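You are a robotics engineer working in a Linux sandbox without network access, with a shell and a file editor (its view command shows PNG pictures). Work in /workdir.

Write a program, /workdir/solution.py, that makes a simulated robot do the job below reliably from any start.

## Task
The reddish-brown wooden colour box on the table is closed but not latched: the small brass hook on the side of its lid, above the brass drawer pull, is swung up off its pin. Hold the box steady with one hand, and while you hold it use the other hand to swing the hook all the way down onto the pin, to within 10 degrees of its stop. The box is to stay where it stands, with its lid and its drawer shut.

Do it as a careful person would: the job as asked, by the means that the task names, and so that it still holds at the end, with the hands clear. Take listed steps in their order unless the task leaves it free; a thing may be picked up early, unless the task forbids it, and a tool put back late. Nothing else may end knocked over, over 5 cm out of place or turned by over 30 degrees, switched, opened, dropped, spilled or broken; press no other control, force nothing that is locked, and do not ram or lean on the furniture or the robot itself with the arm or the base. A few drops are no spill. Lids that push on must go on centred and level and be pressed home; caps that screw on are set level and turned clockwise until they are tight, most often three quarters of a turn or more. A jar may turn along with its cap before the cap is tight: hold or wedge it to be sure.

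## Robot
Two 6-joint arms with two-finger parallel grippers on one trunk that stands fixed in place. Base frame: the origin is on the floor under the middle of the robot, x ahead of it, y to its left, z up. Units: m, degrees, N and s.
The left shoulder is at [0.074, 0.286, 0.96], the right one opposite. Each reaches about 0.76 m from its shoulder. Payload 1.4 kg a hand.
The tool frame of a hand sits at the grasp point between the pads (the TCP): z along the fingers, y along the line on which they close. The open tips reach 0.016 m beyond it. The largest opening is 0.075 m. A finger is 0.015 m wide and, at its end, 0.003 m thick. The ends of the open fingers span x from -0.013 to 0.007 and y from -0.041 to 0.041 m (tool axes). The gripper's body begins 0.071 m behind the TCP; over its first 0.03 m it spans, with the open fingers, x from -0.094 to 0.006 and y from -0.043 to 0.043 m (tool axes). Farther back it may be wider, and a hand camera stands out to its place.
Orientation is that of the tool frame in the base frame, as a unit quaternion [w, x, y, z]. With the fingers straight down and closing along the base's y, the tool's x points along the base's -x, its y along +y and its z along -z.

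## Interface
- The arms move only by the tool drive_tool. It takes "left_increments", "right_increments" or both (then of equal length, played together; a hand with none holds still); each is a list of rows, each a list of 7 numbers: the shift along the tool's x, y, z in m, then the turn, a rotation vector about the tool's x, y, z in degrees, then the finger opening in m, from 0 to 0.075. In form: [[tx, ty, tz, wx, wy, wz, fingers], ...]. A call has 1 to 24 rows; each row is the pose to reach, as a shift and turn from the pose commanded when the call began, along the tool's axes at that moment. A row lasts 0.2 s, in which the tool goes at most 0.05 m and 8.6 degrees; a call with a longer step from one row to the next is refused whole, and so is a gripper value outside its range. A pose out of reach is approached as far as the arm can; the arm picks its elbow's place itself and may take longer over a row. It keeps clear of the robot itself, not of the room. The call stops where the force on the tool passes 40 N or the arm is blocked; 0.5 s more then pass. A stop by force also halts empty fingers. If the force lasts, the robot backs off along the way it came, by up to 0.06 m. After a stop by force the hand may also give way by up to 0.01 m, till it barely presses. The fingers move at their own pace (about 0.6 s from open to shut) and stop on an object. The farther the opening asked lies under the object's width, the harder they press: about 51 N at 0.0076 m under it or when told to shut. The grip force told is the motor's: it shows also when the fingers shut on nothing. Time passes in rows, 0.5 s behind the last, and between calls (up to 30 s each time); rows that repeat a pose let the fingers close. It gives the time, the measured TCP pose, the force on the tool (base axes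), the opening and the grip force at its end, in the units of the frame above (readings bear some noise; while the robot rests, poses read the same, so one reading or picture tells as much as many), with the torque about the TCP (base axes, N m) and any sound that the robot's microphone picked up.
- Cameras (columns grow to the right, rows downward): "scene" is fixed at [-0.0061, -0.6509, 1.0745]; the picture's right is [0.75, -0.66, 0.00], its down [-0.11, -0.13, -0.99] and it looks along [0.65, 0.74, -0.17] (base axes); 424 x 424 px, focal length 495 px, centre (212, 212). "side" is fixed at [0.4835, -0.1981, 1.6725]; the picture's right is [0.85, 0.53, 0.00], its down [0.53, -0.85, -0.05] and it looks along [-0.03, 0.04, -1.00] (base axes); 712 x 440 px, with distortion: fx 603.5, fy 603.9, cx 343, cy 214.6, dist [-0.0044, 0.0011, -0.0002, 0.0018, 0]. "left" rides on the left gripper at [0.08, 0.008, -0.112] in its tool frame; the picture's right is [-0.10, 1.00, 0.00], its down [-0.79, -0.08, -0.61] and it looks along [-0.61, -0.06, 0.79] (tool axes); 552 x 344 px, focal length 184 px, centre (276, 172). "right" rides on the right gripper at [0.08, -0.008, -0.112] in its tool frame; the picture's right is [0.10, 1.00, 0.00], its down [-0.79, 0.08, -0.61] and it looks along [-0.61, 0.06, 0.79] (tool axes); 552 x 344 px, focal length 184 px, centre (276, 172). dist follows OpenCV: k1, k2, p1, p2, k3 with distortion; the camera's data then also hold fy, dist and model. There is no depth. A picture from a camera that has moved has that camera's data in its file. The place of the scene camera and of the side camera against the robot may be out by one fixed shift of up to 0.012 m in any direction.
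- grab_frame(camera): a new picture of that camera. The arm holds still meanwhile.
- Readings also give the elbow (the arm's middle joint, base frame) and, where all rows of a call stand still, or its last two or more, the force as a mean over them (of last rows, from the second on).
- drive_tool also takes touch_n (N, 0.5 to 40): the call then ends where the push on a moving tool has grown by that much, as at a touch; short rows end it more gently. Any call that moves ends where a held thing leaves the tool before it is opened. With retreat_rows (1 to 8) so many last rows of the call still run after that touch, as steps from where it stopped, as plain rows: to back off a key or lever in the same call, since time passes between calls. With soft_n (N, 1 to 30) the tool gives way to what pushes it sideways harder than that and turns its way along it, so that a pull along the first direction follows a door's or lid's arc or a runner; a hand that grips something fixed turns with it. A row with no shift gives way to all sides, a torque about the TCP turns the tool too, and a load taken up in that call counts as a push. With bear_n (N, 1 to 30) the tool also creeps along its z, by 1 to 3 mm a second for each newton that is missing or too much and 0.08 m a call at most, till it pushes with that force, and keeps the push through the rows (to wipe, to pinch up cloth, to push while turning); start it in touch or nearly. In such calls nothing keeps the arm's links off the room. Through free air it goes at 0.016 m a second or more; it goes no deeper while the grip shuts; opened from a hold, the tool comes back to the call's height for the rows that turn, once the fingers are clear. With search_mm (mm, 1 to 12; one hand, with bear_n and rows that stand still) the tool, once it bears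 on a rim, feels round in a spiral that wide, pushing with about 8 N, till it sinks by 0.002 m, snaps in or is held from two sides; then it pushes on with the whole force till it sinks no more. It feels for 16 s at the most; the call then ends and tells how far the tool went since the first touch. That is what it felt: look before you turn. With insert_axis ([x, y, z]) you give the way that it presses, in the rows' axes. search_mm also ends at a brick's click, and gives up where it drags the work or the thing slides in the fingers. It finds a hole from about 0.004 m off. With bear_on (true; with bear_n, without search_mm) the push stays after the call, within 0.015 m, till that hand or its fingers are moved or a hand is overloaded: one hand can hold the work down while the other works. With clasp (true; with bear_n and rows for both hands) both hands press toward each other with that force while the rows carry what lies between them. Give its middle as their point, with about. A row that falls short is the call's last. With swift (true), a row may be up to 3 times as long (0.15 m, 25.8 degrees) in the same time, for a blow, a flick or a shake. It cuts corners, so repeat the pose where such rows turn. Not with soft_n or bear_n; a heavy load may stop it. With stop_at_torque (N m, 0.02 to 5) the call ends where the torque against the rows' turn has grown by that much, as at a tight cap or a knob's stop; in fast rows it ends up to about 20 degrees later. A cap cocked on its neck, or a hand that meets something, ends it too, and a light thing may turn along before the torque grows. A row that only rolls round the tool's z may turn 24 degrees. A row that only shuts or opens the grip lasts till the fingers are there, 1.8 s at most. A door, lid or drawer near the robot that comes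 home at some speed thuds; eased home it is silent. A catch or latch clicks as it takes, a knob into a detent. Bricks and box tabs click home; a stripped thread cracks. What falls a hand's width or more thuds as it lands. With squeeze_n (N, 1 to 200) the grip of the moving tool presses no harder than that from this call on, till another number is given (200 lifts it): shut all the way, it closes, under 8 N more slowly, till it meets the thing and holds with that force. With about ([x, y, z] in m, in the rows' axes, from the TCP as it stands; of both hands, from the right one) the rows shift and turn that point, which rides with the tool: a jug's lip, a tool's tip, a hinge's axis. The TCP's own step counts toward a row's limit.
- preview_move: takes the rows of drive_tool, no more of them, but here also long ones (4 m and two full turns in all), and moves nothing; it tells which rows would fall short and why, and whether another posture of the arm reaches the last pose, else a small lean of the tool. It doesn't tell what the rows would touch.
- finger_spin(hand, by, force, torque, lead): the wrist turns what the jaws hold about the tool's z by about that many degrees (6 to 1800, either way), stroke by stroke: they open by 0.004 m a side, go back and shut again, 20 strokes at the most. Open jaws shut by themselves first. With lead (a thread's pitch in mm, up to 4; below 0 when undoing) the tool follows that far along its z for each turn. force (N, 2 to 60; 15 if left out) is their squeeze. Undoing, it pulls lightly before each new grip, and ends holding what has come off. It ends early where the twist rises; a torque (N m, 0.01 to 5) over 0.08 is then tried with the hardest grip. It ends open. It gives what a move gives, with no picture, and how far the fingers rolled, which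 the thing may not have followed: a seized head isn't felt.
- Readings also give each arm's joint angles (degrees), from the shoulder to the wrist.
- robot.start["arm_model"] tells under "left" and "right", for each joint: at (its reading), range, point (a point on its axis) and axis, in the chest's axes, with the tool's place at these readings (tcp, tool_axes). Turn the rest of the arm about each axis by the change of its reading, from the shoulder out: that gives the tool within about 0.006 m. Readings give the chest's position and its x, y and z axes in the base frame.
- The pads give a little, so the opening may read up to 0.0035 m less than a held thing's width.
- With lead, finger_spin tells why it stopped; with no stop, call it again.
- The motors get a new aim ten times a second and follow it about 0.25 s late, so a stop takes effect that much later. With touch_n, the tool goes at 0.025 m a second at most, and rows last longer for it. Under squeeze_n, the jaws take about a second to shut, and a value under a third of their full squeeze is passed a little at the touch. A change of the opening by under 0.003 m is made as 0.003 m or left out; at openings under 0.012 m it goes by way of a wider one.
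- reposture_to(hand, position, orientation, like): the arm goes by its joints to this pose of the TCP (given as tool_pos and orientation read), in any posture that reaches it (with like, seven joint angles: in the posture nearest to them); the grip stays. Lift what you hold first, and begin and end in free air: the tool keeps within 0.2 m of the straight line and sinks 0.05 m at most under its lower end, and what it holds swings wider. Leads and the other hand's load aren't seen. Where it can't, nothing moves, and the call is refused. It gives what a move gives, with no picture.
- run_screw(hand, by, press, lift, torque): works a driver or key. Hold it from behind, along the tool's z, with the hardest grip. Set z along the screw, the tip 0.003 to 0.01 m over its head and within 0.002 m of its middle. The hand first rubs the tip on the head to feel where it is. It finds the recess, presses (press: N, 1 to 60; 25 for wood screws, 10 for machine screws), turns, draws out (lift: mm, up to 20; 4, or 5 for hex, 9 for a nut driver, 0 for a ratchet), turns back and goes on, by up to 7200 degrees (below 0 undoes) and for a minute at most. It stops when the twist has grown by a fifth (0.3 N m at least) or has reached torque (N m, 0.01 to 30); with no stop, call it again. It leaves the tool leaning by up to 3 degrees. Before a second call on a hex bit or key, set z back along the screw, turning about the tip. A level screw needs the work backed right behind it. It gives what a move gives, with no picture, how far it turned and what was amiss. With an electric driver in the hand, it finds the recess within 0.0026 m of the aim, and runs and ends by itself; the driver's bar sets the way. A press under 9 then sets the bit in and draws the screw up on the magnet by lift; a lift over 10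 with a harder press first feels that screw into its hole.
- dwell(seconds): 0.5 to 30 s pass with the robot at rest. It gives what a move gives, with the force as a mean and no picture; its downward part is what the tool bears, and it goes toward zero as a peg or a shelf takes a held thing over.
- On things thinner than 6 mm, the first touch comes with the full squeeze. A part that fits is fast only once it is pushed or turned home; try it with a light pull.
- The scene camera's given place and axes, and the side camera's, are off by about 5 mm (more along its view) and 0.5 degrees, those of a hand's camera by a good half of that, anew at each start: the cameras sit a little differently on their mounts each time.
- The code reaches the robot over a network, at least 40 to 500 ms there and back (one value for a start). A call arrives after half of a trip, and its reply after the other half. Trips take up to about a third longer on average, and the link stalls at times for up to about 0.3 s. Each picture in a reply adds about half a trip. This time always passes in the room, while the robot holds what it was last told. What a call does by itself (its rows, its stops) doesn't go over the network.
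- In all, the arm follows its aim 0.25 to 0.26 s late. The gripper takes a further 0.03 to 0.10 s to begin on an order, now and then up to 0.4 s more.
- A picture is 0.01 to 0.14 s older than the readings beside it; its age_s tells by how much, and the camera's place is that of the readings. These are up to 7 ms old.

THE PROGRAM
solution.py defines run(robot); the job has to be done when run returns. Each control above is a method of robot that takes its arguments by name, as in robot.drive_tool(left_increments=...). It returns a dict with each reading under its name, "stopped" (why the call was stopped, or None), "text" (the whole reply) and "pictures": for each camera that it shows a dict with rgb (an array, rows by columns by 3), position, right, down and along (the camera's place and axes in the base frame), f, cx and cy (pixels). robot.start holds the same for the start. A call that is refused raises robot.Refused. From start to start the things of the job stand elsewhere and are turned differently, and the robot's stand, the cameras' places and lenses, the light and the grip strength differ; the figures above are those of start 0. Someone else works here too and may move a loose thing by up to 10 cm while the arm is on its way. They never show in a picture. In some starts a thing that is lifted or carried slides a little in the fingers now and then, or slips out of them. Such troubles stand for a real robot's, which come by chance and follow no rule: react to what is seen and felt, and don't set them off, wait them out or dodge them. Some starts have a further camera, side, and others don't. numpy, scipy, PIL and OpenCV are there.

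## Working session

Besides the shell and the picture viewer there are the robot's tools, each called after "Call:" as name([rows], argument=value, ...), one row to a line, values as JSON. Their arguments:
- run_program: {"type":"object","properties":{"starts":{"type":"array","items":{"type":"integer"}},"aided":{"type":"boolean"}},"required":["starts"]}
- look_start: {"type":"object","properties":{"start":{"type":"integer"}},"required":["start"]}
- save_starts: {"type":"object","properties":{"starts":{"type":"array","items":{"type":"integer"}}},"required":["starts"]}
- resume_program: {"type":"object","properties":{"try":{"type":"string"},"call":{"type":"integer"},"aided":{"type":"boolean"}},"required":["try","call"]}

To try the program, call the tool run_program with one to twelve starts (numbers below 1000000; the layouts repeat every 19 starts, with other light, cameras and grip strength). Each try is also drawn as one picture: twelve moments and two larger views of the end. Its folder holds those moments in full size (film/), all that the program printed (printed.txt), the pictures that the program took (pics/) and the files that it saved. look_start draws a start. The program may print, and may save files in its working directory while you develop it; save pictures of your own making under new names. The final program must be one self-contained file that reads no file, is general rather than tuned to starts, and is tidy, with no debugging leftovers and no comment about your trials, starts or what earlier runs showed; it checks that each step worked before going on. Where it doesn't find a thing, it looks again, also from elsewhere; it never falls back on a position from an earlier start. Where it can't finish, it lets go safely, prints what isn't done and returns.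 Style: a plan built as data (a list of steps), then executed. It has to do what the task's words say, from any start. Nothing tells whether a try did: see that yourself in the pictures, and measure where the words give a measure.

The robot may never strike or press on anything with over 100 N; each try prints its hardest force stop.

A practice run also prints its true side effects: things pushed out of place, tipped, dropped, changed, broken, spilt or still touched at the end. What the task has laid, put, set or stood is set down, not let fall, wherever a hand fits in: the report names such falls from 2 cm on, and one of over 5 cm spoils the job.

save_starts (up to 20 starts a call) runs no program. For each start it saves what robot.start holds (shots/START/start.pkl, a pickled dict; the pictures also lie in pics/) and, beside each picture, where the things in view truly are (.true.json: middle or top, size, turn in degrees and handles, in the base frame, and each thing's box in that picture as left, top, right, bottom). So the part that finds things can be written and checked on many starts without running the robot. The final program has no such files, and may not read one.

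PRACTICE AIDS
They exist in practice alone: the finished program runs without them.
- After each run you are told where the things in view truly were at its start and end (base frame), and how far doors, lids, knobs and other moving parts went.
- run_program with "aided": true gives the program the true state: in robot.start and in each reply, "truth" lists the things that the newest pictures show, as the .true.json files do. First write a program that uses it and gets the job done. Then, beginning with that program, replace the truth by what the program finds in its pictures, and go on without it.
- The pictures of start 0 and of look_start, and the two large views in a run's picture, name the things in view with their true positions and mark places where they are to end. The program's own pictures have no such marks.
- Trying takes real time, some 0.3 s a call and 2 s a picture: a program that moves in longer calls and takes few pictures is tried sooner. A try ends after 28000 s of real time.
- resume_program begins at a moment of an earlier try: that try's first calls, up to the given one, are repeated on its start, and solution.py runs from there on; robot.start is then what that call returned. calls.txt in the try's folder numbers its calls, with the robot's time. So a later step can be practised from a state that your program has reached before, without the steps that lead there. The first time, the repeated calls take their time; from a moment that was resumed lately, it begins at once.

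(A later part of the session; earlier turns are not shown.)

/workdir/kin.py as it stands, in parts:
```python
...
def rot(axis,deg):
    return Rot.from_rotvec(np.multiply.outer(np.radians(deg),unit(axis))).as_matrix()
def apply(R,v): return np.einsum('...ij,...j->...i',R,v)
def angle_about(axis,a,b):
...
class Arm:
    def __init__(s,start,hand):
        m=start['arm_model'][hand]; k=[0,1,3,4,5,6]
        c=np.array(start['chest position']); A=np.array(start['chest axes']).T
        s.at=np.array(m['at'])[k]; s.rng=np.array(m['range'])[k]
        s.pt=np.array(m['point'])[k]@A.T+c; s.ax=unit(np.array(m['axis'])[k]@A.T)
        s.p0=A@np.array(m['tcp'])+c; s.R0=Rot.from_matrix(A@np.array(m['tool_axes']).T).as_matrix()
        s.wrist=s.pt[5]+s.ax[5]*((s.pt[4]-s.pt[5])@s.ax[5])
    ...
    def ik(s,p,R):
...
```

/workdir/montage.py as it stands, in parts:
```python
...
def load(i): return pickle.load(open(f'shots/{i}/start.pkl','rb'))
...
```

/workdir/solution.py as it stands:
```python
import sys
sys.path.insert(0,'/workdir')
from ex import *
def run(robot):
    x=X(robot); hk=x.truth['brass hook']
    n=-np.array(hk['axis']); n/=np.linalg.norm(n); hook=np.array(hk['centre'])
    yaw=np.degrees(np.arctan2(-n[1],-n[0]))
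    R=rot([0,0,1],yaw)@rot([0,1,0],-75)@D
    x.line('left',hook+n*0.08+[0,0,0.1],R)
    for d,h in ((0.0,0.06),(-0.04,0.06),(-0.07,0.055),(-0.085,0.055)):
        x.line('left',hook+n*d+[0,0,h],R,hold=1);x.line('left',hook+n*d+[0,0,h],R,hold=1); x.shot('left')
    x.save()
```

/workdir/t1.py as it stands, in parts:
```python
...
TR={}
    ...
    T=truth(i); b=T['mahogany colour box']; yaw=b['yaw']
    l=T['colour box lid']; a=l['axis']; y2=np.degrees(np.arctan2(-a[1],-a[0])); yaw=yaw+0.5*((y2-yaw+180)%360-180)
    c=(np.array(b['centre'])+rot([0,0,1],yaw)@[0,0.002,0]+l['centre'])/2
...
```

```bash
cd /workdir; sed -i "s/l=T\['colour box lid'\];/l=T.get('colour box lid',{'axis':-rot([0,0,1],yaw)[:,0],'centre':np.array(b['centre'])+rot([0,0,1],yaw)@[0,0.002,0]});/" t1.py; python3 t1.py | tail -1
cat > feas.py <<'E'
import pickle
from kin import *
import PIL.Image as I
s=pickle.load(open('shots/0/start.pkl','rb')); TR=pickle.load(open('truth.pkl','rb'))
arms={h:Arm(s,h) for h in ('left','right')}
# closed finger sections: z, xmin, xmax, half thickness
SEC=np.array([[16,-3,7,1.7],[6,-13,7,4.2],[-7,-26,7,8],[-20,-38,7.5,13],[-33,-51,8,18],[-45,-70,8,22],[-52,-94,8,22],[-67,-94,8,22]])
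zs=np.r_[np.arange(16,-10,-1.),np.arange(-10,-68,-3.)]
F=np.array([[np.interp(-z,-SEC[:,0],SEC[:,k]),sg*np.interp(-z,-SEC[:,0],SEC[:,3]),z] for z in zs for k in (1,2) for sg in (-1,1)])*1e-3
BODY=np.array([[x,y,z] for x in (-94,-44,8) for y in (-43,0,43) for z in (-67,-90)])*1e-3
def orient(tilt,lean,roll):
    # fingers down, +x toward the face (+y box), then roll, lean inward, tilt in the face plane
    R0=np.array([[0,1,0],[1,0,0],[0,0,-1.]]).T
    return rot([0,-1,0],tilt)@rot([1,0,0],lean)@R0@rot([0,0,1],roll)
def geom_ok(R):
    f=F@R.T; k=np.argmax(f[:4,1]); c=f[k]
    t=np.array([0,-0.075,0.040])-c
    f=f+t; b=BODY@R.T+t; cam=R@[0.08,0,-0.113]+t
    low=f[4:][f[4:,2]<0.080]
    dist=np.linalg.norm(low-np.array([0,-0.075,0.04]),axis=1)
    pen=(low[:,1]+0.075-0.001*0)
    if len(low) and pen.max()>0.0005: return None
    if min(f[:,2].min(),b[:,2].min(),cam[2]-0.02)<0.022: return None
    if ((b[:,1]>-0.080)&(b[:,2]<0.085)).any(): return None
    if cam[1]>-0.1 and cam[2]<0.11: return None
    return t
if __name__=='__main__':
  C=[]
  for roll in range(-180,180,30):
    for lean in range(0,90,10):
        for tilt in range(-60,70,10):
            R=orient(tilt,lean+3,roll); t=geom_ok(R)
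            if t is not None: C.append((roll,lean+3,tilt,R,t))
  print(len(C))
  Rs=np.array([c[3] for c in C]); ts=np.array([c[4] for c in C])
  for i,(x,y,z,yaw) in TR.items():
    Rb=rot([0,0,1],yaw); print('start',i,x,y,yaw)
    for h,A in arms.items():
        ok=np.ones(len(C),bool)
        for d in ([0,0,0.0],[0.01,0,0],[0,0,0.035],[0,-0.015,0.05]):
            q,sp,reach=A.ik((ts+d)@Rb.T+[x,y,z],Rb@Rs); ok&=(sp>8)&(reach>0.012)
        out=''
        for roll in range(-180,180,30):
            k=[c for c,o in zip(C,ok) if o and c[0]==roll]
            if k: out+=f" r{roll}:{len(k)}(l{min(c[1] for c in k)}..{max(c[1] for c in k)},t{min(c[2] for c in k)}..{max(c[2] for c in k)})"
        print('  ',h[0],out)
E
python3 -c "
from feas import *
print(orient(0,0,0).round(2)); print(orient(30,0,0)[:,2],orient(0,30,0)[:,2],orient(0,0,90)[:,0])"; python3 feas.py
```

```text
{0: (0.5738, -0.1379, 0.76, -51.8), 1: (0.7145, -0.0666, 0.76, -47.0), 2: (0.6147, 0.0807, 0.76, -45.0), 3: (0.652, 0.0557, 0.76, 30.0), 4: (0.6449, -0.1201, 0.76, -22.1), 5: (0.718, -0.0592, 0.76, -95.0), 6: (0.5949, -0.164, 0.76, -58.8), 7: (0.6442, -0.0439, 0.76, 55.6), 8: (0.677, -0.114, 0.76, -89.2), 9: (0.631, -0.0812, 0.76, -99.9), 10: (0.6101, 0.099, 0.76, -3.7), 11: (0.538, -0.0863, 0.76, 79.8), 12: (0.6238, -0.022, 0.76, 9.1), 13: (0.5901, -0.0652, 0.76, -34.9), 14: (0.5698, 0.063, 0.76, 169.3), 15: (0.6089, -0.0691, 0.76, -67.0), 16: (0.6369, 0.0781, 0.76, -112.2), 17: (0.5888, -0.2209, 0.76, -52.2), 18: (0.6319, -0.1009, 0.76, -113.0)}
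[[ 0.  1.  0.]
 [ 1.  0.  0.]
 [ 0.  0. -1.]]
[ 0.5        0.        -0.8660254] [ 0.         0.5       -0.8660254] [1.00000000e+00 2.22044605e-16 0.00000000e+00]
314
start 0 0.5738 -0.1379 -51.8
   l  r-180:1(l53..53,t50..50) r-90:1(l23..23,t50..50) r-60:1(l33..33,t60..60) r0:5(l13..23,t40..60)
   r  r-180:12(l53..53,t-60..50) r-150:11(l53..63,t-50..20) r-120:20(l43..63,t-40..40) r-90:36(l23..63,t-30..50) r-60:32(l23..63,t-30..60) r-30:6(l33..53,t30..60) r60:2(l63..63,t-50..-40) r90:17(l33..63,t-50..0) r120:20(l43..63,t-40..40) r150:11(l53..63,t-20..50)
start 1 0.7145 -0.0666 -47.0
   l  r0:1(l13..13,t60..60)
   r  r-180:9(l53..53,t-30..50) r-150:8(l53..63,t-40..20) r-120:15(l43..63,t-30..40) r-90:25(l23..63,t-10..50) r-60:26(l23..63,t-10..60) r-30:9(l23..53,t30..60) r60:3(l53..63,t-50..-40) r90:14(l33..63,t-40..0) r120:18(l43..63,t-20..40) r150:11(l53..63,t-20..50)
start 2 0.6147 0.0807 -45.0
   l  r-180:5(l53..53,t10..50) r-150:1(l53..53,t20..20) r-120:4(l43..53,t20..40) r-90:12(l23..63,t30..50) r-60:14(l23..63,t30..60) r-30:16(l13..53,t20..60) r0:16(l3..33,t10..60)
   r  r-180:12(l53..53,t-60..50) r-150:11(l53..63,t-50..20) r-120:20(l43..63,t-40..40) r-90:33(l23..63,t-30..50) r-60:32(l23..63,t-20..60) r-30:4(l43..53,t50..60) r30:1(l53..53,t-60..-60) r60:10(l43..63,t-60..-20) r90:33(l23..63,t-50..30) r120:20(l43..63,t-40..40) r150:11(l53..63,t-20..50)
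start 3 0.652 0.0557 30.0
   l 
   r  r0:1(l13..13,t60..60)
start 4 0.6449 -0.1201 -22.1
   l 
   r  r-180:7(l53..53,t-10..50) r-150:3(l53..53,t0..20) r-120:9(l43..63,t0..40) r-90:21(l23..63,t0..50) r-60:23(l23..63,t10..60) r-30:21(l13..53,t0..60) r0:4(l13..33,t40..60) r150:10(l53..63,t-10..50)
start 5 0.718 -0.0592 -95.0
   l  r-180:5(l53..53,t10..50) r-150:2(l53..53,t10..20) r-120:6(l43..63,t0..40) r-90:14(l33..63,t-10..50) r-60:18(l33..63,t10..60) r-30:8(l23..53,t30..60) r60:3(l53..63,t-50..-40) r90:9(l43..63,t-30..0) r120:15(l43..63,t-20..40) r150:9(l53..63,t0..50)
   r  r-180:9(l53..53,t-60..20) r-150:11(l53..63,t-50..20) r-120:18(l43..63,t-40..20) r-90:11(l43..63,t0..40) r-60:2(l63..63,t40..50) r30:9(l23..53,t-60..-30) r60:25(l23..63,t-60..10) r90:24(l23..63,t-50..10) r120:15(l43..63,t-40..30) r150:8(l53..63,t-20..40)
start 6 0.5949 -0.164 -58.8
   l  r-180:1(l53..53,t50..50) r-60:1(l33..33,t60..60) r0:4(l13..23,t50..60)
   r  r-180:12(l53..53,t-60..50) r-150:11(l53..63,t-50..20) r-120:20(l43..63,t-40..40) r-90:36(l23..63,t-30..50) r-60:33(l23..63,t-30..60) r-30:4(l43..53,t40..60) r60:4(l53..63,t-50..-30) r90:31(l23..63,t-50..20) r120:20(l43..63,t-40..40) r150:11(l53..63,t-20..50)
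start 7 0.6442 -0.0439 55.6
   l 
   r 
start 8 0.677 -0.114 -89.2
   l  r-180:4(l53..53,t20..50) r-150:1(l53..53,t20..20) r-120:2(l43..43,t30..40) r-90:9(l23..63,t20..50) r-60:15(l33..63,t20..60) r-30:10(l23..53,t20..60) r90:3(l63..63,t-30..-10) r120:12(l43..63,t-10..30) r150:8(l53..63,t10..50)
   r  r-180:12(l53..53,t-60..50) r-150:11(l53..63,t-50..20) r-120:20(l43..63,t-40..40) r-90:32(l23..63,t-20..50) r-60:6(l43..63,t30..60) r30:5(l43..53,t-60..-40) r60:32(l23..63,t-60..20) r90:34(l23..63,t-50..30) r120:20(l43..63,t-40..40) r150:11(l53..63,t-20..50)
start 9 0.631 -0.0812 -99.9
   l  r-180:9(l53..53,t-30..50) r-150:9(l53..63,t-40..20) r-120:16(l43..63,t-30..40) r-90:26(l23..63,t-10..50) r-60:27(l23..63,t-10..60) r-30:9(l23..53,t30..60) r60:2(l63..63,t-50..-40) r90:13(l43..63,t-40..0) r120:19(l43..63,t-30..40) r150:11(l53..63,t-20..50)
   r  r-180:12(l53..53,t-60..50) r-150:11(l53..63,t-50..20) r-120:20(l43..63,t-40..40) r-90:5(l53..63,t10..40) r30:27(l13..53,t-60..20) r60:31(l23..63,t-60..20) r90:32(l23..63,t-50..20) r120:18(l43..63,t-40..30) r150:11(l53..63,t-20..50)
start 10 0.6101 0.099 -3.7
   l  r0:2(l13..13,t50..60)
   r  r-180:5(l53..53,t10..50) r-150:1(l53..53,t20..20) r-120:3(l43..53,t20..40) r-90:11(l23..63,t30..50) r-60:15(l23..63,t30..60) r-30:14(l13..53,t20..60) r0:3(l13..23,t50..60) r120:2(l63..63,t-10..0) r150:8(l53..63,t10..50)
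start 11 0.538 -0.0863 79.8
   l 
   r 
start 12 0.6238 -0.022 9.1
   l 
   r  r-180:3(l53..53,t30..50) r-120:1(l43..43,t40..40) r-90:6(l23..43,t40..50) r-60:6(l33..53,t40..60) r-30:10(l13..53,t30..60) r0:11(l3..33,t30..60)
start 13 0.5901 -0.0652 -34.9
   l  r0:4(l13..23,t50..60)
   r  r-180:12(l53..53,t-60..50) r-150:11(l53..63,t-50..20) r-120:19(l43..63,t-30..40) r-90:34(l23..63,t-20..50) r-60:32(l23..63,t-20..60) r-30:29(l13..53,t-30..60) r90:4(l53..63,t-40..-10) r120:20(l43..63,t-40..40) r150:11(l53..63,t-20..50)
start 14 0.5698 0.063 169.3
   l  r-180:5(l53..53,t-60..-20) r-30:2(l33..33,t-20..-10) r0:15(l3..33,t-50..-10) r30:15(l13..53,t-60..-20) r60:12(l23..63,t-60..-30) r90:10(l23..53,t-50..-30) r120:2(l43..43,t-40..-30) r150:1(l53..53,t-20..-20)
   r 
start 15 0.6089 -0.0691 -67.0
   l  r-180:4(l53..53,t20..50) r-150:1(l53..53,t20..20) r-120:2(l43..43,t30..40) r-90:11(l23..63,t30..50) r-60:14(l23..63,t30..60) r-30:12(l13..53,t30..60) r0:12(l13..33,t20..60) r150:8(l53..63,t10..50)
   r  r-180:12(l53..53,t-60..50) r-150:11(l53..63,t-50..20) r-120:20(l43..63,t-40..40) r-90:36(l23..63,t-30..50) r-60:19(l33..63,t10..60) r-30:3(l43..53,t50..60) r30:1(l53..53,t-60..-60) r60:17(l33..63,t-60..-20) r90:36(l23..63,t-50..30) r120:20(l43..63,t-40..40) r150:11(l53..63,t-20..50)
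start 16 0.6369 0.0781 -112.2
   l  r-180:12(l53..53,t-60..50) r-150:11(l53..63,t-50..20) r-120:20(l43..63,t-40..40) r-90:36(l23..63,t-30..50) r-60:17(l33..63,t20..60) r-30:1(l53..53,t60..60) r30:3(l43..53,t-60..-50) r60:19(l33..63,t-60..-10) r90:36(l23..63,t-50..30) r120:20(l43..63,t-40..40) r150:11(l53..63,t-20..50)
   r  r-180:5(l53..53,t-60..-20) r-150:8(l53..63,t-50..-10) r0:7(l13..33,t-50..-20) r30:11(l13..53,t-60..-30) r60:10(l33..63,t-60..-40) r90:7(l23..53,t-50..-40) r120:2(l43..43,t-40..-30)
start 17 0.5888 -0.2209 -52.2
   l 
   r  r-180:12(l53..53,t-60..50) r-150:11(l53..63,t-50..20) r-120:20(l43..63,t-40..40) r-90:36(l23..63,t-30..50) r-60:33(l23..63,t-30..60) r-30:29(l13..53,t-30..60) r90:5(l53..63,t-40..-10) r120:20(l43..63,t-40..40) r150:11(l53..63,t-20..50)
start 18 0.6319 -0.1009 -113.0
   l  r-180:12(l53..53,t-60..50) r-150:11(l53..63,t-50..20) r-120:19(l43..63,t-30..40) r-90:28(l23..63,t-20..50) r-60:29(l23..63,t-20..60) r-30:4(l43..53,t50..60) r60:8(l43..63,t-60..-30) r90:28(l23..63,t-50..20) r120:20(l43..63,t-40..40) r150:11(l53..63,t-20..50)
   r  r-180:9(l53..53,t-60..20) r-150:11(l53..63,t-50..20) r-120:12(l43..63,t-20..20) r30:24(l13..53,t-60..10) r60:28(l23..63,t-60..10) r90:28(l23..63,t-50..10) r120:16(l43..63,t-40..30) r150:7(l53..63,t-20..30)
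```

```bash
cd /workdir; cat > feas2.py <<'E'
import pickle,sys
from feas import *
def fingers(op):
    out=[]
    for sg in (-1,1):
        out.append(np.array([[np.interp(-z,-SEC[:,0],SEC[:,k]),sg*(op/2+t*np.interp(-z,-SEC[:,0],SEC[:,3])),z] for z in zs for k in (1,2) for t in (0,1)])*1e-3)
    return out
G=[(ro,le,ti) for ro in range(-100,101,10) for le in range(-12,31,2) for ti in range(-70,71,5)]
Rs=np.array([orient(ti,le,ro) for ro,le,ti in G]); G=np.array(G)
half=np.array([.1035,.075,.0775])
def boxdist(P):
    d=np.abs(P)-half; d[...,2]=P[...,2]-half[2]
    return np.linalg.norm(np.maximum(d,0),axis=-1)+np.minimum(d.max(-1),0)
for i in map(int,sys.argv[1:]):
  x,y,z,yaw=TR[i]; Rb=rot([0,0,1],yaw)
  for op,side in ((0,0),(75,0),(75,1),(40,0),(40,1)):
    Fs=fingers(op); f=Fs[side] if op else np.vstack([Fs[0][:4],Fs[1][:4],Fs[0][4:],Fs[1][4:]]); nt=4 if op else 8
    P=np.einsum('nij,kj->nki',Rs,f); k=P[:,:nt,1].argmax(1); c=P[np.arange(len(P)),k]
    t=np.array([0.003,-0.075,0.043])-c; P=P+t[:,None]
    B=np.einsum('nij,kj->nki',Rs,BODY)+t[:,None]
    al=np.concatenate([P,B],1)
    gap=np.where((al[...,2]<0.0775)&(np.abs(al[...,0])<.1035),al[...,1]+0.075,0).max(1)
    t[:,1]-=gap
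    cam=Rs@[0.08,0,-0.113]+t
    ok=(gap<0.0045)&(boxdist(cam)>0.028)&(cam[:,2]>0.04)&(al[...,2].min(1)>0.018)
    if op:
        O=np.einsum('nij,kj->nki',Rs,Fs[1-side])+t[:,None]; ok&=(boxdist(O).min(1)>0.004)&(O[...,2].min(1)>0.018)
    for h,A in arms.items():
        sp=np.full(len(G),99.); re=np.full(len(G),9.)
        for d in ([0.003,0,0],[-0.004,0,0.030]):
            q,s_,r_=A.ik((t+d)@Rb.T+[x,y,z],Rb@Rs); sp=np.minimum(sp,np.minimum(q-A.rng[:,0],A.rng[:,1]-q)[:,[0,1,3,4,5]].min(1)); re=np.minimum(re,r_)
        for gm in (0.0007,0.0025,0.0045):
            o=ok&(sp>3)&(gap<gm)
            if o.any():
                b=np.argmax(np.where(o,re,-9))
                if re[b]>-0.03: print(i,h,'open',op,side,'gap',round(gap[b]*1e3,1),'roll,lean,tilt',G[b],'reach',round(re[b]*1e3,1),'q',np.round(q[b]))
E
python3 feas2.py 7 11 3
```

```text
7 right open 0 0 gap 0.0 roll,lean,tilt [ 0  2 60] reach -21.4 q [ 5. 88. 14. 32. 46. 58.]
7 right open 0 0 gap 1.0 roll,lean,tilt [ 0  0 60] reach -15.0 q [ 5. 88. 14. 30. 48. 59.]
7 right open 0 0 gap 3.9 roll,lean,tilt [ 0 -2 60] reach -10.2 q [ 5. 89. 14. 29. 50. 60.]
7 right open 75 0 gap 0.0 roll,lean,tilt [-50   2  70] reach 20.5 q [ 8. 69. 49.  1. 44. 19.]
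7 right open 75 0 gap 0.0 roll,lean,tilt [-50   2  70] reach 20.5 q [ 8. 69. 49.  1. 44. 19.]
7 right open 75 0 gap 0.0 roll,lean,tilt [-50   2  70] reach 20.5 q [ 8. 69. 49.  1. 44. 19.]
7 right open 40 0 gap 0.4 roll,lean,tilt [10  4 70] reach -17.6 q [ 4. 92. 14. 18. 39. 75.]
7 right open 40 0 gap 2.3 roll,lean,tilt [10  2 70] reach -12.1 q [ 4. 92. 14. 16. 41. 76.]
7 right open 40 0 gap 3.9 roll,lean,tilt [ 0 -2 70] reach 1.5 q [ 5. 82. 33.  4. 45. 68.]
11 right open 0 0 gap 0.0 roll,lean,tilt [ 0  2 60] reach -22.3 q [ 4. 86. 14. 61. 32. 23.]
11 right open 0 0 gap 1.0 roll,lean,tilt [ 0  0 60] reach -12.6 q [ 3. 86. 14. 58. 33. 26.]
11 right open 0 0 gap 3.9 roll,lean,tilt [ 0 -2 60] reach -5.1 q [ 3. 87. 14. 54. 34. 29.]
11 right open 75 0 gap 0.0 roll,lean,tilt [-50   2  70] reach 35.0 q [  5.  63.  56.  29.  24. -14.]
11 right open 75 0 gap 0.0 roll,lean,tilt [-50   2  70] reach 35.0 q [  5.  63.  56.  29.  24. -14.]
11 right open 75 0 gap 0.0 roll,lean,tilt [-50   2  70] reach 35.0 q [  5.  63.  56.  29.  24. -14.]
11 right open 40 0 gap 0.4 roll,lean,tilt [10  4 70] reach -25.1 q [ 3. 89. 14. 55. 22. 35.]
11 right open 40 0 gap 2.3 roll,lean,tilt [10  2 70] reach -15.3 q [ 3. 89. 14. 51. 23. 39.]
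11 right open 40 0 gap 3.9 roll,lean,tilt [ 0 -2 70] reach 8.1 q [ 3. 78. 35. 32. 25. 38.]
3 right open 0 0 gap 0.0 roll,lean,tilt [10  6 65] reach 49.1 q [ 16.  66.  69. -19.  71.  94.]
3 right open 0 0 gap 2.3 roll,lean,tilt [10  4 65] reach 52.3 q [ 16.  66.  70. -20.  74.  94.]
3 right open 0 0 gap 2.3 roll,lean,tilt [10  4 65] reach 52.3 q [ 16.  66.  70. -20.  74.  94.]
3 right open 75 0 gap 0.0 roll,lean,tilt [-50   2  70] reach 53.7 q [ 22.  60.  70. -20.  81.  37.]
3 right open 75 0 gap 1.0 roll,lean,tilt [ 0  0 70] reach 54.3 q [ 18.  63.  71. -23.  79.  86.]
3 right open 75 0 gap 3.9 roll,lean,tilt [-10  -2  70] reach 55.5 q [ 19.  62.  71. -22.  82.  76.]
3 right open 75 1 gap 0.3 roll,lean,tilt [-80  18  55] reach -20.6 q [14. 85. 14. 31. 59. -0.]
3 right open 75 1 gap 2.3 roll,lean,tilt [-80  16  55] reach -16.6 q [15. 85. 14. 30. 62. -0.]
3 right open 75 1 gap 3.7 roll,lean,tilt [-100   16   55] reach -11.5 q [ 16.  84.  14.  30.  63. -19.]
3 right open 40 0 gap 0.4 roll,lean,tilt [10  4 70] reach 52.8 q [ 16.  66.  71. -26.  73.  95.]
3 right open 40 0 gap 2.3 roll,lean,tilt [10  2 70] reach 55.9 q [ 17.  65.  72. -26.  75.  95.]
3 right open 40 0 gap 3.9 roll,lean,tilt [ 0 -2 70] reach 60.9 q [ 18.  63.  74. -27.  81.  86.]
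3 right open 40 1 gap 0.5 roll,lean,tilt [-60  16  60] reach 5.1 q [15. 76. 38. 10. 61. 21.]
3 right open 40 1 gap 2.4 roll,lean,tilt [-60  14  60] reach 9.1 q [15. 74. 42.  8. 63. 22.]
3 right open 40 1 gap 4.4 roll,lean,tilt [-60  12  60] reach 12.8 q [15. 72. 45.  6. 65. 22.]
```

```bash
cd /workdir; mkdir -p src; cat > src/a_geom.py <<'E'
import itertools

import cv2
import numpy as np
from scipy.spatial.transform import Rotation

MM = 1e-3
X, Y, Z = np.eye(3)
HANDS = ("left", "right")

# ---------------------------------------------------------------- the box
# Box frame: origin under its middle, x to the right of someone who faces the hook, y to the back, z up.
HALF = np.array([103.5, 75.0]) * MM
TOP = 77.5 * MM
FACE = -HALF[1]
PIVOT = np.array([10 * MM, FACE, 66 * MM])

# ---------------------------------------------------------------- the hand
OPEN = 0.075
# Sections through a finger in the tool frame: z, x of its sloping side, x of its flat side, thickness.
FINGER = np.array([[16, -3, 7, 1.7], [6, -13, 7, 3.8], [-7, -26, 7, 7.5], [-20, -38, 7, 13], [-33, -51, 7, 18],
                   [-45, -70, 7, 22], [-52, -94, 7, 22], [-67, -94, 7, 22]]) * MM
# Balls that cover a finger (y counts from its pad) and the rest of the hand: x, y, z, radius.
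FINGER_BALLS = np.array([[1, 1, 10, 8], [-7, 3, -5, 15], [-14, 8, -27, 23], [-12, 11, -52, 23], [-45, 11, -47, 24],
                         [-76, 11, -58, 21]]) * MM
PALM_BALLS = np.array([[-17, -21, -78, 28], [-17, 21, -78, 28], [-69, -21, -82, 30], [-69, 21, -82, 30]]) * MM
WRIST_BALLS = np.array([[-44, 0, -115, 35], [-44, 0, -160, 40], [5, 0, -117, 10], [25, 0, -117, 10],
                        [45, 0, -117, 10], [80, 0, -113, 23]]) * MM


# ---------------------------------------------------------------- geometry
def unit(v):
    v = np.asarray(v, float)
    return v / np.linalg.norm(v, axis=-1, keepdims=True)


def turn(axis, degrees):
    """Rotation matrix (or a stack of them) about one axis."""
    return Rotation.from_rotvec(np.multiply.outer(np.radians(degrees), unit(axis))).as_matrix()


def rotate(R, v):
    return np.einsum("...ij,...j->...i", R, v)


def angle_about(axis, a, b):
    a, b = (v - np.multiply.outer(v @ axis, axis) for v in (a, b))
    return np.degrees(np.arctan2(np.cross(a, b) @ axis, np.sum(a * b, -1)))


def frame(R=np.eye(3), t=np.zeros(3)):
    """Homogeneous pose (or a stack of them)."""
    R, t = np.asarray(R, float), np.asarray(t, float)
    T = np.zeros(np.broadcast_shapes(R.shape[:-2], t.shape[:-1]) + (4, 4))
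    T[..., :3, :3], T[..., :3, 3], T[..., 3, 3] = R, t, 1
    return T


def shifted(T, by):
    return frame(T[..., :3, :3], T[..., :3, 3] + by)


def place(T, points):
    """Points (n, 3) carried by a pose or by each pose of a stack."""
    return points @ np.swapaxes(T[..., :3, :3], -1, -2) + T[..., None, :3, 3]


def nudge(step):
    """The pose for a shift (m) and a rotation vector (rad)."""
    return frame(Rotation.from_rotvec(step[..., 3:]).as_matrix(), step[..., :3])


def difference(A, B):
    """The shift and rotation vector that lead from pose A to pose B, in A's axes."""
    D = np.linalg.inv(A) @ B
    return np.concatenate([D[..., :3, 3], Rotation.from_matrix(D[..., :3, :3]).as_rotvec()], -1)


def grid(*axes):
    return np.array(list(itertools.product(*axes)), float)


def box_distance(points):
    """Signed distance from the box of points in its frame."""
    d = np.concatenate([np.abs(points[..., :2]) - HALF, points[..., 2:3] - TOP], -1)
    return np.linalg.norm(np.maximum(d, 0), axis=-1) + np.minimum(d.max(-1), 0)


def finger_points(side, opening, depths):
    """The four corners of a finger's sections at these tool z."""
    far, near, thick = (np.interp(-depths, -FINGER[:, 0], FINGER[:, k]) for k in (1, 2, 3))
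    corners = [np.stack([x, side * (opening / 2 + t), depths], -1) for x in (far, near) for t in (0 * thick, thick)]
    return np.stack(corners, 1).reshape(-1, 3)


def hand_balls(opening):
    one = FINGER_BALLS + [0, opening / 2, 0, 0]
    return np.vstack([one, one * [1, -1, 1, 1], PALM_BALLS, WRIST_BALLS])


def ball_gap(a, b):
    """Least gap between two sets of balls (or stacks of such sets)."""
    apart = np.linalg.norm(a[..., :, None, :3] - b[..., None, :, :3], axis=-1)
    return (apart - a[..., :, None, 3] - b[..., None, :, 3]).min((-1, -2))


def room_gap(balls, box):
    """Least gap between balls and the box or the plane of the table under it."""
    p = (balls[..., :3] - box[:3, 3]) @ box[:3, :3]
    return (np.minimum(box_distance(p), p[..., 2] - 10 * MM) - balls[..., 3]).min(-1)


class Kinematics:
    """One arm: a base joint, three parallel joints and two wrist joints whose axes meet."""
    JOINTS = [0, 1, 3, 4, 5, 6]

    def __init__(self, start, hand):
        model, chest = start["arm_model"][hand], frame(np.transpose(start["chest axes"]), start["chest position"])
        self.at, self.range, points, axes = (np.array(model[k])[self.JOINTS] for k in ("at", "range", "point", "axis"))
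        self.points, self.axes = place(chest, points), unit(axes @ chest[:3, :3].T)
        self.tool = chest @ frame(Rotation.from_matrix(np.transpose(model["tool_axes"])).as_matrix(), model["tcp"])
        self.wrist = self.points[5] + self.axes[5] * ((self.points[4] - self.points[5]) @ self.axes[5])

    def forward(self, q):
        """The tool's pose and a point on each joint."""
        T, joints = frame(t=np.zeros(q.shape[:-1] + (3,))), []
        for i, (point, axis) in enumerate(zip(self.points, self.axes)):
            joints.append(place(T, point[None])[..., 0, :])
            R = turn(axis, q[..., i] - self.at[i])
            T = T @ frame(R, point - R @ point)
        return T @ self.tool, joints

    def inverse(self, T):
        """Joint angles, the degrees left to the nearest joint limit and the reach left (m)."""
        p, ax, pitch_axis = self.points, self.axes, self.axes[1]
        G = T @ np.linalg.inv(self.tool)
        wrist = place(G, self.wrist[None])[..., 0, :]
        base = angle_about(ax[0], self.wrist - p[0], wrist - p[0])
        back = turn(ax[0], -base)
        R, wrist = back @ G[..., :3, :3], p[0] + rotate(back, wrist - p[0])
        pitch = angle_about(pitch_axis, ax[5], R @ ax[5])
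        upper, fore = p[2] - p[1], p[3] - p[2]
        span = wrist - turn(pitch_axis, pitch) @ (self.wrist - p[3]) - p[1]
        a, b, c = (np.linalg.norm(v, axis=-1) for v in (upper, fore, span))
        bend = np.degrees(np.arccos(np.clip((c * c - a * a - b * b) / (2 * a * b), -1, 1)))
        elbow = bend - angle_about(pitch_axis, upper, fore)
        shoulder = angle_about(pitch_axis, upper + turn(pitch_axis, elbow) @ fore, span)
        R = turn(pitch_axis, -pitch) @ R
        yaw = angle_about(ax[4], ax[5], R @ ax[5])
        roll = angle_about(ax[5], ax[4], turn(ax[4], -yaw) @ R @ ax[4])
        middle = self.range.mean(1)
        q = self.at + np.stack([base, shoulder, elbow, pitch - shoulder - elbow, yaw, roll], -1)
        q = (q - middle + 180) % 360 - 180 + middle
        return q, np.minimum(q - self.range[:, 0], self.range[:, 1] - q).min(-1), a + b - c

    def balls(self, q, opening):
        """Balls that cover the hand and the arm."""
        T, j = self.forward(q)
        hand = hand_balls(opening)
        links = [j[4], j[3]] + [a + (b - a) * s for a, b in ((j[2], j[3]), (j[1], j[2])) for s in (0.2, 0.4, 0.6, 0.8)]
        centres = np.concatenate([place(T, hand[:, :3]), np.stack(links + [j[2]], -2)], -2)
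        radii = np.r_[hand[:, 3], 0.042, 0.05, np.full(9, 0.045)]
        return np.concatenate([centres, np.broadcast_to(radii[:, None], centres.shape[:-1] + (1,))], -1)
E
cat > src/dev.py <<'E'
import pickle,time
class Rec:
    """records every call"""
    def __init__(s,robot):
        s._r=robot; s.start=robot.start; s.Refused=robot.Refused; s.log=[('start',{},robot.start)]
    def __getattr__(s,n):
        def f(**kw):
            r=getattr(s._r,n)(**kw); s.log.append((n,kw,r)); return r
        return f
    def save(s): pickle.dump(s.log,open('log.pkl','wb'))
def true_box(start):
    T={t['name']:t for t in start['truth']}
    b=T['mahogany colour box']; yaw=b['yaw']
    c=np.array(b['centre'])+turn(Z,yaw)@[0,0.002,0]; c[2]=0.76
    return frame(turn(Z,yaw),c)
E
cat > src/x_collect.py <<'E'
def orient(roll, lean, tilt):
    return turn(-Y, tilt) @ turn(X, lean) @ np.array([[0, 1, 0], [1, 0, 0], [0, 0, -1.]]) @ turn(Z, roll)
DEPTHS=np.r_[np.arange(16,-10,-2.),np.arange(-10,-68,-4.)]*MM
BODY=grid((-94,-44,7),(-43,0,43),(-67,-90))*MM
def work_cands():
    G=grid(range(-180,180,15),(2,10,20,28,36,45,55),range(-50,71,10)); R=orient(*G.T); out=[]
    for op,side in ((0,0),(OPEN,-1),(OPEN,1)):
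        f=[finger_points(s,op,DEPTHS) for s in ((side,-side) if side else (1,-1))]
        tips=f[0][:4] if op else np.vstack([f[0][:4],f[1][:4]])
        P=place(frame(R),tips); c=P[np.arange(len(P)),P[...,1].argmax(1)]
        T=frame(R,np.array([0.002,FACE,0.041])-c)
        own=place(T,np.vstack([f[0],BODY] if op else f+[BODY]))
        ok=(box_distance(own).min(1)>-0.0004)&(own[...,2].min(1)>0.02)
        w=place(T,WRIST_BALLS[:,:3]); ok&=((np.minimum(box_distance(w),w[...,2]-0.012)-WRIST_BALLS[:,3]).min(1)>0.006)
        if op:
            o=place(T,f[1]); ok&=(box_distance(o).min(1)>0.006)&(o[...,2].min(1)>0.02)
        out+=[(op,side,g,t) for g,t in zip(G[ok],T[ok])]
    return out
class Mover:
    def __init__(s,robot):
        s.r=robot; s.last=robot.start; s.K={h:Kinematics(robot.start,h) for h in HANDS}; s.op={h:OPEN for h in HANDS}
    def pose(s,h):
        w,x,y,z=s.last[h+'_orientation']; return frame(Rotation.from_quat([x,y,z,w]).as_matrix(),s.last[h+'_tool_pos'])
    def q(s,h): return np.array(s.last[h+'_joint angles'])[Kinematics.JOINTS]
    def drive(s,h,poses,**kw):
        d=difference(s.pose(h),np.array(poses))
        rows=[[float(v) for v in (*r[:3],*np.degrees(r[3:]),s.op[h])] for r in d]
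        s.last=s.r.drive_tool(**{h+'_increments':rows},**kw)
        e=difference(s.pose(h),poses[-1])
        print('  drive',h,len(rows),'err',np.round((s.pose(h)[:3,3]-poses[-1][:3,3])*1e3,1),np.round(np.degrees(e[3:]),1),'F',s.last[h+'_force'],s.last['stopped'],[l for l in s.last['text'].split('\n') if not l.startswith(('left','right','chest','time'))])
    def joint_move(s,h,T):
        K=s.K[h]; q0=K.inverse(s.pose(h))[0]; q1=K.inverse(T)[0]
        for n in range(2,60):
            P=K.forward(np.linspace(q0,q1,n+1))[0]; d=difference(P[:-1],P[1:])
            if np.linalg.norm(d[:,:3],axis=1).max()<0.04 and np.linalg.norm(d[:,3:],axis=1).max()<np.radians(7): break
        for k in range(1,n+1,24): s.drive(h,P[k:k+24])
    def line(s,h,T,step=0.02,**kw):
        A=s.pose(h); d=difference(A,T); n=int(max(1,np.ceil(np.linalg.norm(d[:3])/step),np.ceil(np.degrees(np.linalg.norm(d[3:]))/6)))
        s.drive(h,A@nudge(np.outer(np.arange(1,n+1)/n,d)),**kw)
def view_poses(target,dists,azs,els,pitches=(12,22),sides=(0,),rolls=range(-150,181,30)):
    G=grid(dists,azs,els,pitches,sides,rolls); d,az,el,pi,si,ro=G.T
    Rray=turn(Z,az+180)@turn(Y,90+el)@turn(Z,ro)
    R=Rray@turn(Y,pi)@turn(X,si); cam=target-Rray[...,2]*d[:,None]
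    return G,frame(R,cam-R@np.array([0.08,0,-0.112]))
def main(robot):
    box=true_box(robot.start); M=Mover(robot)
    for h,sg in (('left',-1),('right',1)):
        G,T=view_poses(box[:3,3]+[0,0,0.04],(0.3,),180+sg*np.array([30,40,50]),(35,45),rolls=(-30,0,30))
        q,sp,re=M.K[h].inverse(T); sc=np.where((sp>8)&(re>0.01),-abs(G[:,1]-180-sg*40)-abs(G[:,2]-35)-abs(G[:,5]),-1e9); k=sc.argmax()
        print(h,G[k],sc[k],q[k].round()); M.joint_move(h,T[k]); robot.grab_frame(camera=h)
    C=work_cands(); Ts=np.array([c[3] for c in C]); G=np.array([c[2] for c in C]); op=np.array([c[0] for c in C]); best=[]
    for h in HANDS:
        sp=re=np.inf
        for d in ([0.004,0,0],[-0.004,0,0.032],[-0.004,-0.008,0.04]):
            q,a,b=M.K[h].inverse(box@shifted(Ts,d)); sp=np.minimum(sp,a); re=np.minimum(re,b)
        sc=np.where((sp>5)&(re>0.005),np.minimum(sp,20)+np.minimum(re*1e3,30)-20*(op>0)-abs(abs(G[:,0])-90)/5-abs(G[:,1]-40)/3-abs(G[:,2]-10)/5,-1e9)
        k=sc.argmax(); best.append((sc[k],h,k))
    sc,h,k=max(best); print('work',h,sc,C[k][:3]); K=M.K[h]
    other=M.K['left' if h=='right' else 'right'].balls(M.q('left' if h=='right' else 'right'),OPEN)
    Gv,Tv=view_poses(np.array([0,FACE,0.055]),(0.12,0.15,0.18,0.22),range(-160,-19,10),(15,30,45,60),(10,25),(-35,0,35))
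    q,sp,re=K.inverse(box@Tv); ok=np.flatnonzero((sp>5)&(re>0.01)); B=K.balls(q[ok],OPEN)
    ok=ok[(room_gap(B,box)>0.02)&(ball_gap(B,other)>0.02)]
    sc=-np.sin(np.radians(Gv[ok,1]))*np.cos(np.radians(Gv[ok,2]))/Gv[ok,0]-abs(Gv[ok,4])/35*0.5; kv=ok[sc.argmax()]; print('view',Gv[kv],q[kv].round())
    def lifted(T):
        for dz in (0.08,0.06,0.04,0.02,0):
            U=shifted(T,[0,0,dz]); _,a,b=K.inverse(U)
            if a>1 and b>0.002: return U
        return T
    M.joint_move(h,lifted(box@Tv[kv])); M.line(h,box@Tv[kv]); robot.grab_frame(camera=h); M.line(h,lifted(box@Tv[kv]))
    W=lambda d: box@shifted(Ts[k],d)
    M.joint_move(h,lifted(W([-0.004,-0.012,0.04]))); robot.grab_frame(camera=h)
    M.op[h]=C[k][0]
    for d in ([-0.004,-0.012,0.07],[-0.004,-0.012,0.04]):
        M.line(h,W(d)); robot.grab_frame(camera=h)
    robot.grab_frame(camera='scene')
def run(robot):
    R=Rec(robot)
    try: main(R)
    finally: R.save()
E
cat src/a_geom.py src/dev.py src/x_collect.py > solution.py; python3 - <<'E'
import solution as S, numpy as np
C=S.work_cands(); print(len(C))
G,T=S.view_poses(np.array([0.6,0,0.8]),(0.3,),(180,),(35,),rolls=(0,)); print(T.round(2))
E
```

```text
1304
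[[[-0.73  0.    0.68  0.49]
  [ 0.    1.   -0.    0.  ]
  [-0.68  0.   -0.73  0.94]
  [ 0.    0.    0.    1.  ]]

 [[-0.84  0.    0.54  0.48]
  [ 0.    1.   -0.    0.  ]
  [-0.54  0.   -0.84  0.92]
  [ 0.    0.    0.    1.  ]]]
```

Call:
run_program(starts=[0,2,3,4,5,7,8,10,11,12,14,16], aided=true)

```text
start 0: the program ran to its end; ended at 24 s after 15 calls; force stops 0; side effects: none; picture: runs/005_start0/film.png
truly, at the start (base frame, m): mahogany colour box middle [0.572, -0.139, 0.789], turned -52.0 degrees; brass hook middle [0.51, -0.182, 0.825], turned to 80.0 degrees (shut 0.0, open 80.0); brass drawer pull middle [0.51, -0.188, 0.779], turned to 0.1 degrees (shut 0.0, open 85.0); colour box lid middle [0.574, -0.138, 0.832], turned to -0.0 degrees (shut 0.0, open 100.0); colour box drawer middle [0.56, -0.149, 0.771], slid to 0.0 (shut 0.0, open 0.11)
truly, at the end (base frame, m): mahogany colour box middle [0.572, -0.139, 0.789], turned -52.0 degrees; brass hook middle [0.51, -0.182, 0.825], turned to 80.0 degrees (shut 0.0, open 80.0); brass drawer pull middle [0.51, -0.188, 0.779], turned to 0.1 degrees (shut 0.0, open 85.0); colour box lid middle [0.574, -0.138, 0.832], turned to -0.0 degrees (shut 0.0, open 100.0); colour box drawer middle [0.56, -0.149, 0.771], slid to 0.0 (shut 0.0, open 0.11); supply drawer middle [0.682, -0.4, 0.665], slid to 0.0 (shut 0.0, open 0.32); quill pen middle [0.784, -0.061, 0.763], turned -91.0 degrees; brown pencil stub middle [0.796, -0.067, 0.762], turned -92.0 degrees; fine red brush middle [0.809, -0.061, 0.761], turned -91.0 degrees; trial card middle [0.765, -0.435, 0.761], turned -94.0 degrees; dip pen middle [0.825, -0.072, 0.764], turned -90.0 degrees; slate inkstone middle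 [0.85, -0.285, 0.77], turned -90.0 degrees; gilt ink stick middle [0.874, -0.146, 0.764], turned -90.0 degrees; right ribbon tab middle [0.878, -0.134, 0.763], turned to -1.0 degrees (shut 0.0, open 50.0); slant palette middle [0.876, -0.067, 0.772], turned -90.0 degrees; wooden cover middle [0.875, -0.069, 0.763], turned -90.0 degrees
truly, parts that move: brass hook turns from 0 (shut) to 80 (open) degrees: 80 at the start, 80 to 80 on the way, 80 at the end; brass drawer pull turns from 0 (shut) to 85 (open) degrees: 0.1 at the start, 0.1 to 0.1 on the way, 0.1 at the end; colour box lid turns from 0 (shut) to 100 (open) degrees: -0 at the start, -0 to -0 on the way, -0 at the end; colour box drawer slides from 0 (shut) to 110 (open) mm: 0 at the start, 0 to 0 on the way, 0 at the end; right ribbon tab turns from 0 (shut) to 50 (open) degrees: -1 at the start, -1 to -1 on the way, -1 at the end; supply drawer slides from 0 (shut) to 320 (open) mm: 0 at the start, 0 to 0 on the way, 0 at the end
left [  0.3 140.   35.   12.    0.    0. ] -0.0 [41. 38. 71. 29. 90.  0.]
  drive left 9 err [-4.7  1.3  2. ] [-0.1 -0.5  0.2] F [-8.1, 6.0, -1.8] None []
right [  0.3 220.   35.   12.    0.    0. ] -0.0 [  6.  13. 105.  24.  68. -26.]
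  drive right 9 err [-4.  -2.3 -1. ] [-0.4 -0.4 -0.5] F [-3.5, -0.5, -0.3] None []
work right 48.666666666666664 (0, 0, array([-90.,  36.,  10.]))
view [  0.12 -80.    15.    10.     0.     0.  ] [  5.  26. 122. -25.  52. -22.]
  drive right 4 err [4.8 3.6 8.1] [0.1 0.7 1. ] F [2.4, 0.8, 3.2] None []
  drive right 5 err [-0.6  0.4 -0.9] [ 0.2 -0.3  0.1] F [0.7, 0.2, 2.2] None []
  drive right 5 err [ -3.5   0.2 -13.3] [ 0.5 -0.6 -1. ] F [-0.7, 1.7, -3.4] None []
  drive right 14 err [-0.2  0.3  0.4] [ 0.4 -0.6  0.4] F [-0.4, 0.9, -3.1] None []
  drive right 3 err [ 3.5  0.2 13.2] [0.8 0.9 0.1] F [1.8, 0.0, 2.5] None []
  drive right 3 err [ 0.1 -1.5 -0.4] [ 0.1  0.4 -0.2] F [-2.3, -0.2, 1.7] None []

start 2: the program ran to its end; ended at 20 s after 15 calls; force stops 0; side effects: none; picture: runs/005_start2/film.png
truly, at the start (base frame, m): mahogany colour box middle [0.613, 0.079, 0.789], turned -45.0 degrees; brass hook middle [0.557, 0.03, 0.825], turned to 80.0 degrees (shut 0.0, open 80.0); brass drawer pull middle [0.557, 0.024, 0.779], turned to 0.1 degrees (shut 0.0, open 85.0); colour box lid middle [0.615, 0.081, 0.832], turned to -0.0 degrees (shut 0.0, open 100.0); colour box drawer middle [0.602, 0.068, 0.771], slid to 0.0 (shut 0.0, open 0.11)
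truly, at the end (base frame, m): mahogany colour box middle [0.613, 0.079, 0.789], turned -45.0 degrees; brass hook middle [0.557, 0.03, 0.825], turned to 80.0 degrees (shut 0.0, open 80.0); brass drawer pull middle [0.557, 0.024, 0.779], turned to 0.1 degrees (shut 0.0, open 85.0); colour box lid middle [0.615, 0.081, 0.832], turned to -0.0 degrees (shut 0.0, open 100.0); colour box drawer middle [0.602, 0.068, 0.771], slid to 0.0 (shut 0.0, open 0.11); quill pen middle [0.784, 0.039, 0.763], turned -91.0 degrees; brown pencil stub middle [0.796, 0.033, 0.762], turned -92.0 degrees; fine red brush middle [0.809, 0.039, 0.761], turned -91.0 degrees; dip pen middle [0.825, 0.028, 0.764], turned -90.0 degrees; slant palette middle [0.876, 0.033, 0.772], turned -90.0 degrees; wooden cover middle [0.875, 0.031, 0.763], turned -90.0 degrees; natural sponge middle [0.875, 0.125, 0.779]; left ribbon tab middle [0.881, 0.095, 0.765], turned to -0.0 degrees (shut 0.0, open 50.0); cut glass dish middle [0.875, 0.127, 0.774], turned -90.0 degrees; watercolour block middle [0.782, 0.335, 0.765], turned -87.0 degrees; slate inkstone middle [0.85, -0.185, 0.77], turned -90.0 degrees
truly, parts that move: brass hook turns from 0 (shut) to 80 (open) degrees: 80 at the start, 80 to 80 on the way, 80 at the end; brass drawer pull turns from 0 (shut) to 85 (open) degrees: 0.1 at the start, 0.1 to 0.1 on the way, 0.1 at the end; colour box lid turns from 0 (shut) to 100 (open) degrees: -0 at the start, -0 to -0 on the way, -0 at the end; colour box drawer slides from 0 (shut) to 110 (open) mm: 0 at the start, 0 to 0 on the way, 0 at the end; left ribbon tab turns from 0 (shut) to 50 (open) degrees: -0 at the start, -0 to -0 on the way, -0 at the end; pen drawer slides from 0 (shut) to 320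 (open) mm: 0 at the start, 0 to 0 on the way, 0 at the end
left [  0.3 140.   35.   12.    0.    0. ] -0.0 [ 13.  23.  92.  25.  72. -20.]
  drive left 10 err [-0.8 -0.5  5.3] [0.2 0.3 0.2] F [-3.0, 0.2, 0.4] None []
right [  0.3 220.   35.   12.    0.    0. ] -0.0 [32. 37. 71. 29. 85. -6.]
  drive right 9 err [-4.4 -1.8  1.5] [-0.1 -0.7 -0.2] F [-9.3, -5.1, -3.6] None []
work right 48.666666666666664 (0, 0, array([-90.,  36.,  10.]))
view [  0.12 -90.    15.    10.     0.     0.  ] [ 30.  45.  90. -20.  77.  -6.]
  drive right 4 err [4.2 2.2 8.5] [-0.2  1.3  0.1] F [-5.3, -2.2, 1.2] None []
  drive right 5 err [ 0.1  1.  -0.1] [ 0.2  0.  -0.1] F [0.2, -0.4, 1.3] None []
  drive right 5 err [ -2.3  -0.9 -22.6] [ 0.3 -1.7 -0.5] F [-3.6, -2.1, -3.3] None []
  drive right 13 err [ 1.4  1.4 14.6] [1.5 0.5 0.9] F [0.2, -0.2, 0.4] None []
  drive right 4 err [0.2 0.3 6.9] [0.  0.3 0.2] F [-1.0, 0.0, 1.4] None []
  drive right 2 err [ 0.5 -0.1 -0.3] [ 0.1 -0.  -0.2] F [0.6, 1.3, 1.6] None []

start 3: the program ran to its end; ended at 20 s after 15 calls; force stops 0; side effects: none; picture: runs/005_start3/film.png
truly, at the start (base frame, m): mahogany colour box middle [0.653, 0.054, 0.789], turned 30.0 degrees; brass hook middle [0.686, -0.014, 0.825], turned to 80.0 degrees (shut 0.0, open 80.0)
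truly, at the end (base frame, m): mahogany colour box middle [0.653, 0.054, 0.789], turned 30.0 degrees; brass hook middle [0.686, -0.014, 0.825], turned to 80.0 degrees (shut 0.0, open 80.0); brass drawer pull middle [0.692, -0.015, 0.779], turned to 0.1 degrees (shut 0.0, open 85.0); colour box lid middle [0.652, 0.056, 0.832], turned to -0.0 degrees (shut 0.0, open 100.0); colour box drawer middle [0.661, 0.04, 0.771], slid to 0.0 (shut 0.0, open 0.11); quill pen middle [0.884, -0.011, 0.763], turned -91.0 degrees; brown pencil stub middle [0.896, -0.017, 0.762], turned -92.0 degrees; fine red brush middle [0.909, -0.011, 0.761], turned -91.0 degrees; dip pen middle [0.925, -0.022, 0.764], turned -90.0 degrees; slant palette middle [0.976, -0.017, 0.772], turned -90.0 degrees; wooden cover middle [0.975, -0.019, 0.763], turned -90.0 degrees; gilt ink stick middle [0.974, -0.096, 0.764], turned -90.0 degrees; right ribbon tab middle [0.978, -0.084, 0.763], turned to -1.0 degrees (shut 0.0, open 50.0); gamboge lump middle [0.986, -0.03, 0.776], turned -90.0 degrees; natural sponge middle [0.975, 0.075, 0.779]; cut glass dish middle [0.975, 0.078, 0.774], turned -90.0 degrees
truly, parts that move: brass hook turns from 0 (shut) to 80 (open) degrees: 80 at the start, 80 to 80 on the way, 80 at the end; colour box lid turns from 0 (shut) to 100 (open) degrees: -0 at the start, -0 to -0 on the way, -0 at the end; colour box drawer slides from 0 (shut) to 110 (open) mm: 0 at the start, 0 to 0 on the way, 0 at the end; brass drawer pull turns from 0 (shut) to 85 (open) degrees: 0.1 at the start, 0.1 to 0.1 on the way, 0.1 at the end; pen drawer slides from 0 (shut) to 320 (open) mm: 0 at the start, 0 to 0 on the way, 0 at the end; right ribbon tab turns from 0 (shut) to 50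 (open) degrees: -1 at the start, -1 to -1 on the way, -1 at the end
left [  0.3 140.   35.   12.    0.    0. ] -0.0 [ 15.  33.  78.  29.  73. -19.]
  drive left 10 err [-2.9  1.1  2. ] [ 0.2 -0.2  0.4] F [2.1, -1.7, 0.8] None []
right [  0.3 220.   35.   12.    0.    0. ] -0.0 [28. 43. 61. 33. 82. -9.]
  drive right 10 err [-4.7 -0.9  2.8] [-0.1 -0.4 -0.2] F [-10.7, -4.4, -2.7] None []
work right 16.0 (0, 0, array([-30.,  10.,  70.]))
view [   0.12 -110.     15.     10.     35.    -30.  ] [ 16.  73.  51. -30.  41. -42.]
  drive right 12 err [2.6 1.4 3.5] [-0.1  0.1 -0.3] F [-12.4, -3.2, -0.5] None []
  drive right 5 err [3.3 1.4 1.3] [-0.2  0.2 -0. ] F [-4.1, -1.2, 2.8] None []
  drive right 4 err [ -1.3  -1.1 -20.7] [ 0.4 -0.4 -0.5] F [8.1, 2.4, -2.7] None []
  drive right 17 err [0.9 2.5 4.4] [0.9 0.  1.3] F [7.6, 1.7, -1.2] None []
  drive right 3 err [-0.4 -0.7 16.7] [0.6 0.5 0. ] F [-1.2, 1.8, 2.0] None []
  drive right 3 err [-2.1 -1.1 -3.4] [-0.7 -0.2 -0.5] F [-1.1, 0.3, 2.2] None []

start 4: the program ran to its end; ended at 21 s after 15 calls; force stops 0; side effects: none; picture: runs/005_start4/film.png
truly, at the start (base frame, m): mahogany colour box middle [0.644, -0.122, 0.789], turned -22.0 degrees; brass hook middle [0.611, -0.19, 0.825], turned to 80.0 degrees (shut 0.0, open 80.0); brass drawer pull middle [0.614, -0.195, 0.779], turned to 0.1 degrees (shut 0.0, open 85.0); colour box lid middle [0.645, -0.12, 0.832], turned to -0.0 degrees (shut 0.0, open 100.0); colour box drawer middle [0.638, -0.137, 0.771], slid to 0.0 (shut 0.0, open 0.11)
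truly, at the end (base frame, m): mahogany colour box middle [0.644, -0.122, 0.789], turned -22.0 degrees; brass hook middle [0.611, -0.19, 0.825], turned to 80.0 degrees (shut 0.0, open 80.0); brass drawer pull middle [0.614, -0.195, 0.779], turned to 0.1 degrees (shut 0.0, open 85.0); colour box lid middle [0.645, -0.12, 0.832], turned to -0.0 degrees (shut 0.0, open 100.0); colour box drawer middle [0.638, -0.137, 0.771], slid to 0.0 (shut 0.0, open 0.11); supply drawer middle [0.782, -0.35, 0.665], slid to 0.0 (shut 0.0, open 0.32); trial card middle [0.865, -0.385, 0.761], turned -94.0 degrees; quill pen middle [0.884, -0.011, 0.763], turned -91.0 degrees; slate inkstone middle [0.95, -0.235, 0.77], turned -90.0 degrees; brown pencil stub middle [0.896, -0.017, 0.762], turned -92.0 degrees; fine red brush middle [0.909, -0.011, 0.761], turned -91.0 degrees; dip pen middle [0.925, -0.022, 0.764], turned -90.0 degrees; gilt ink stick middle [0.974, -0.097, 0.764], turned -90.0 degrees; right ribbon tab middle [0.978, -0.084, 0.763], turned to -1.0 degrees (shut 0.0, open 50.0); slant palette middle [0.976, -0.017, 0.772], turned -90.0 degrees; wooden cover middle [0.975, -0.019, 0.763], turned -90.0 degrees
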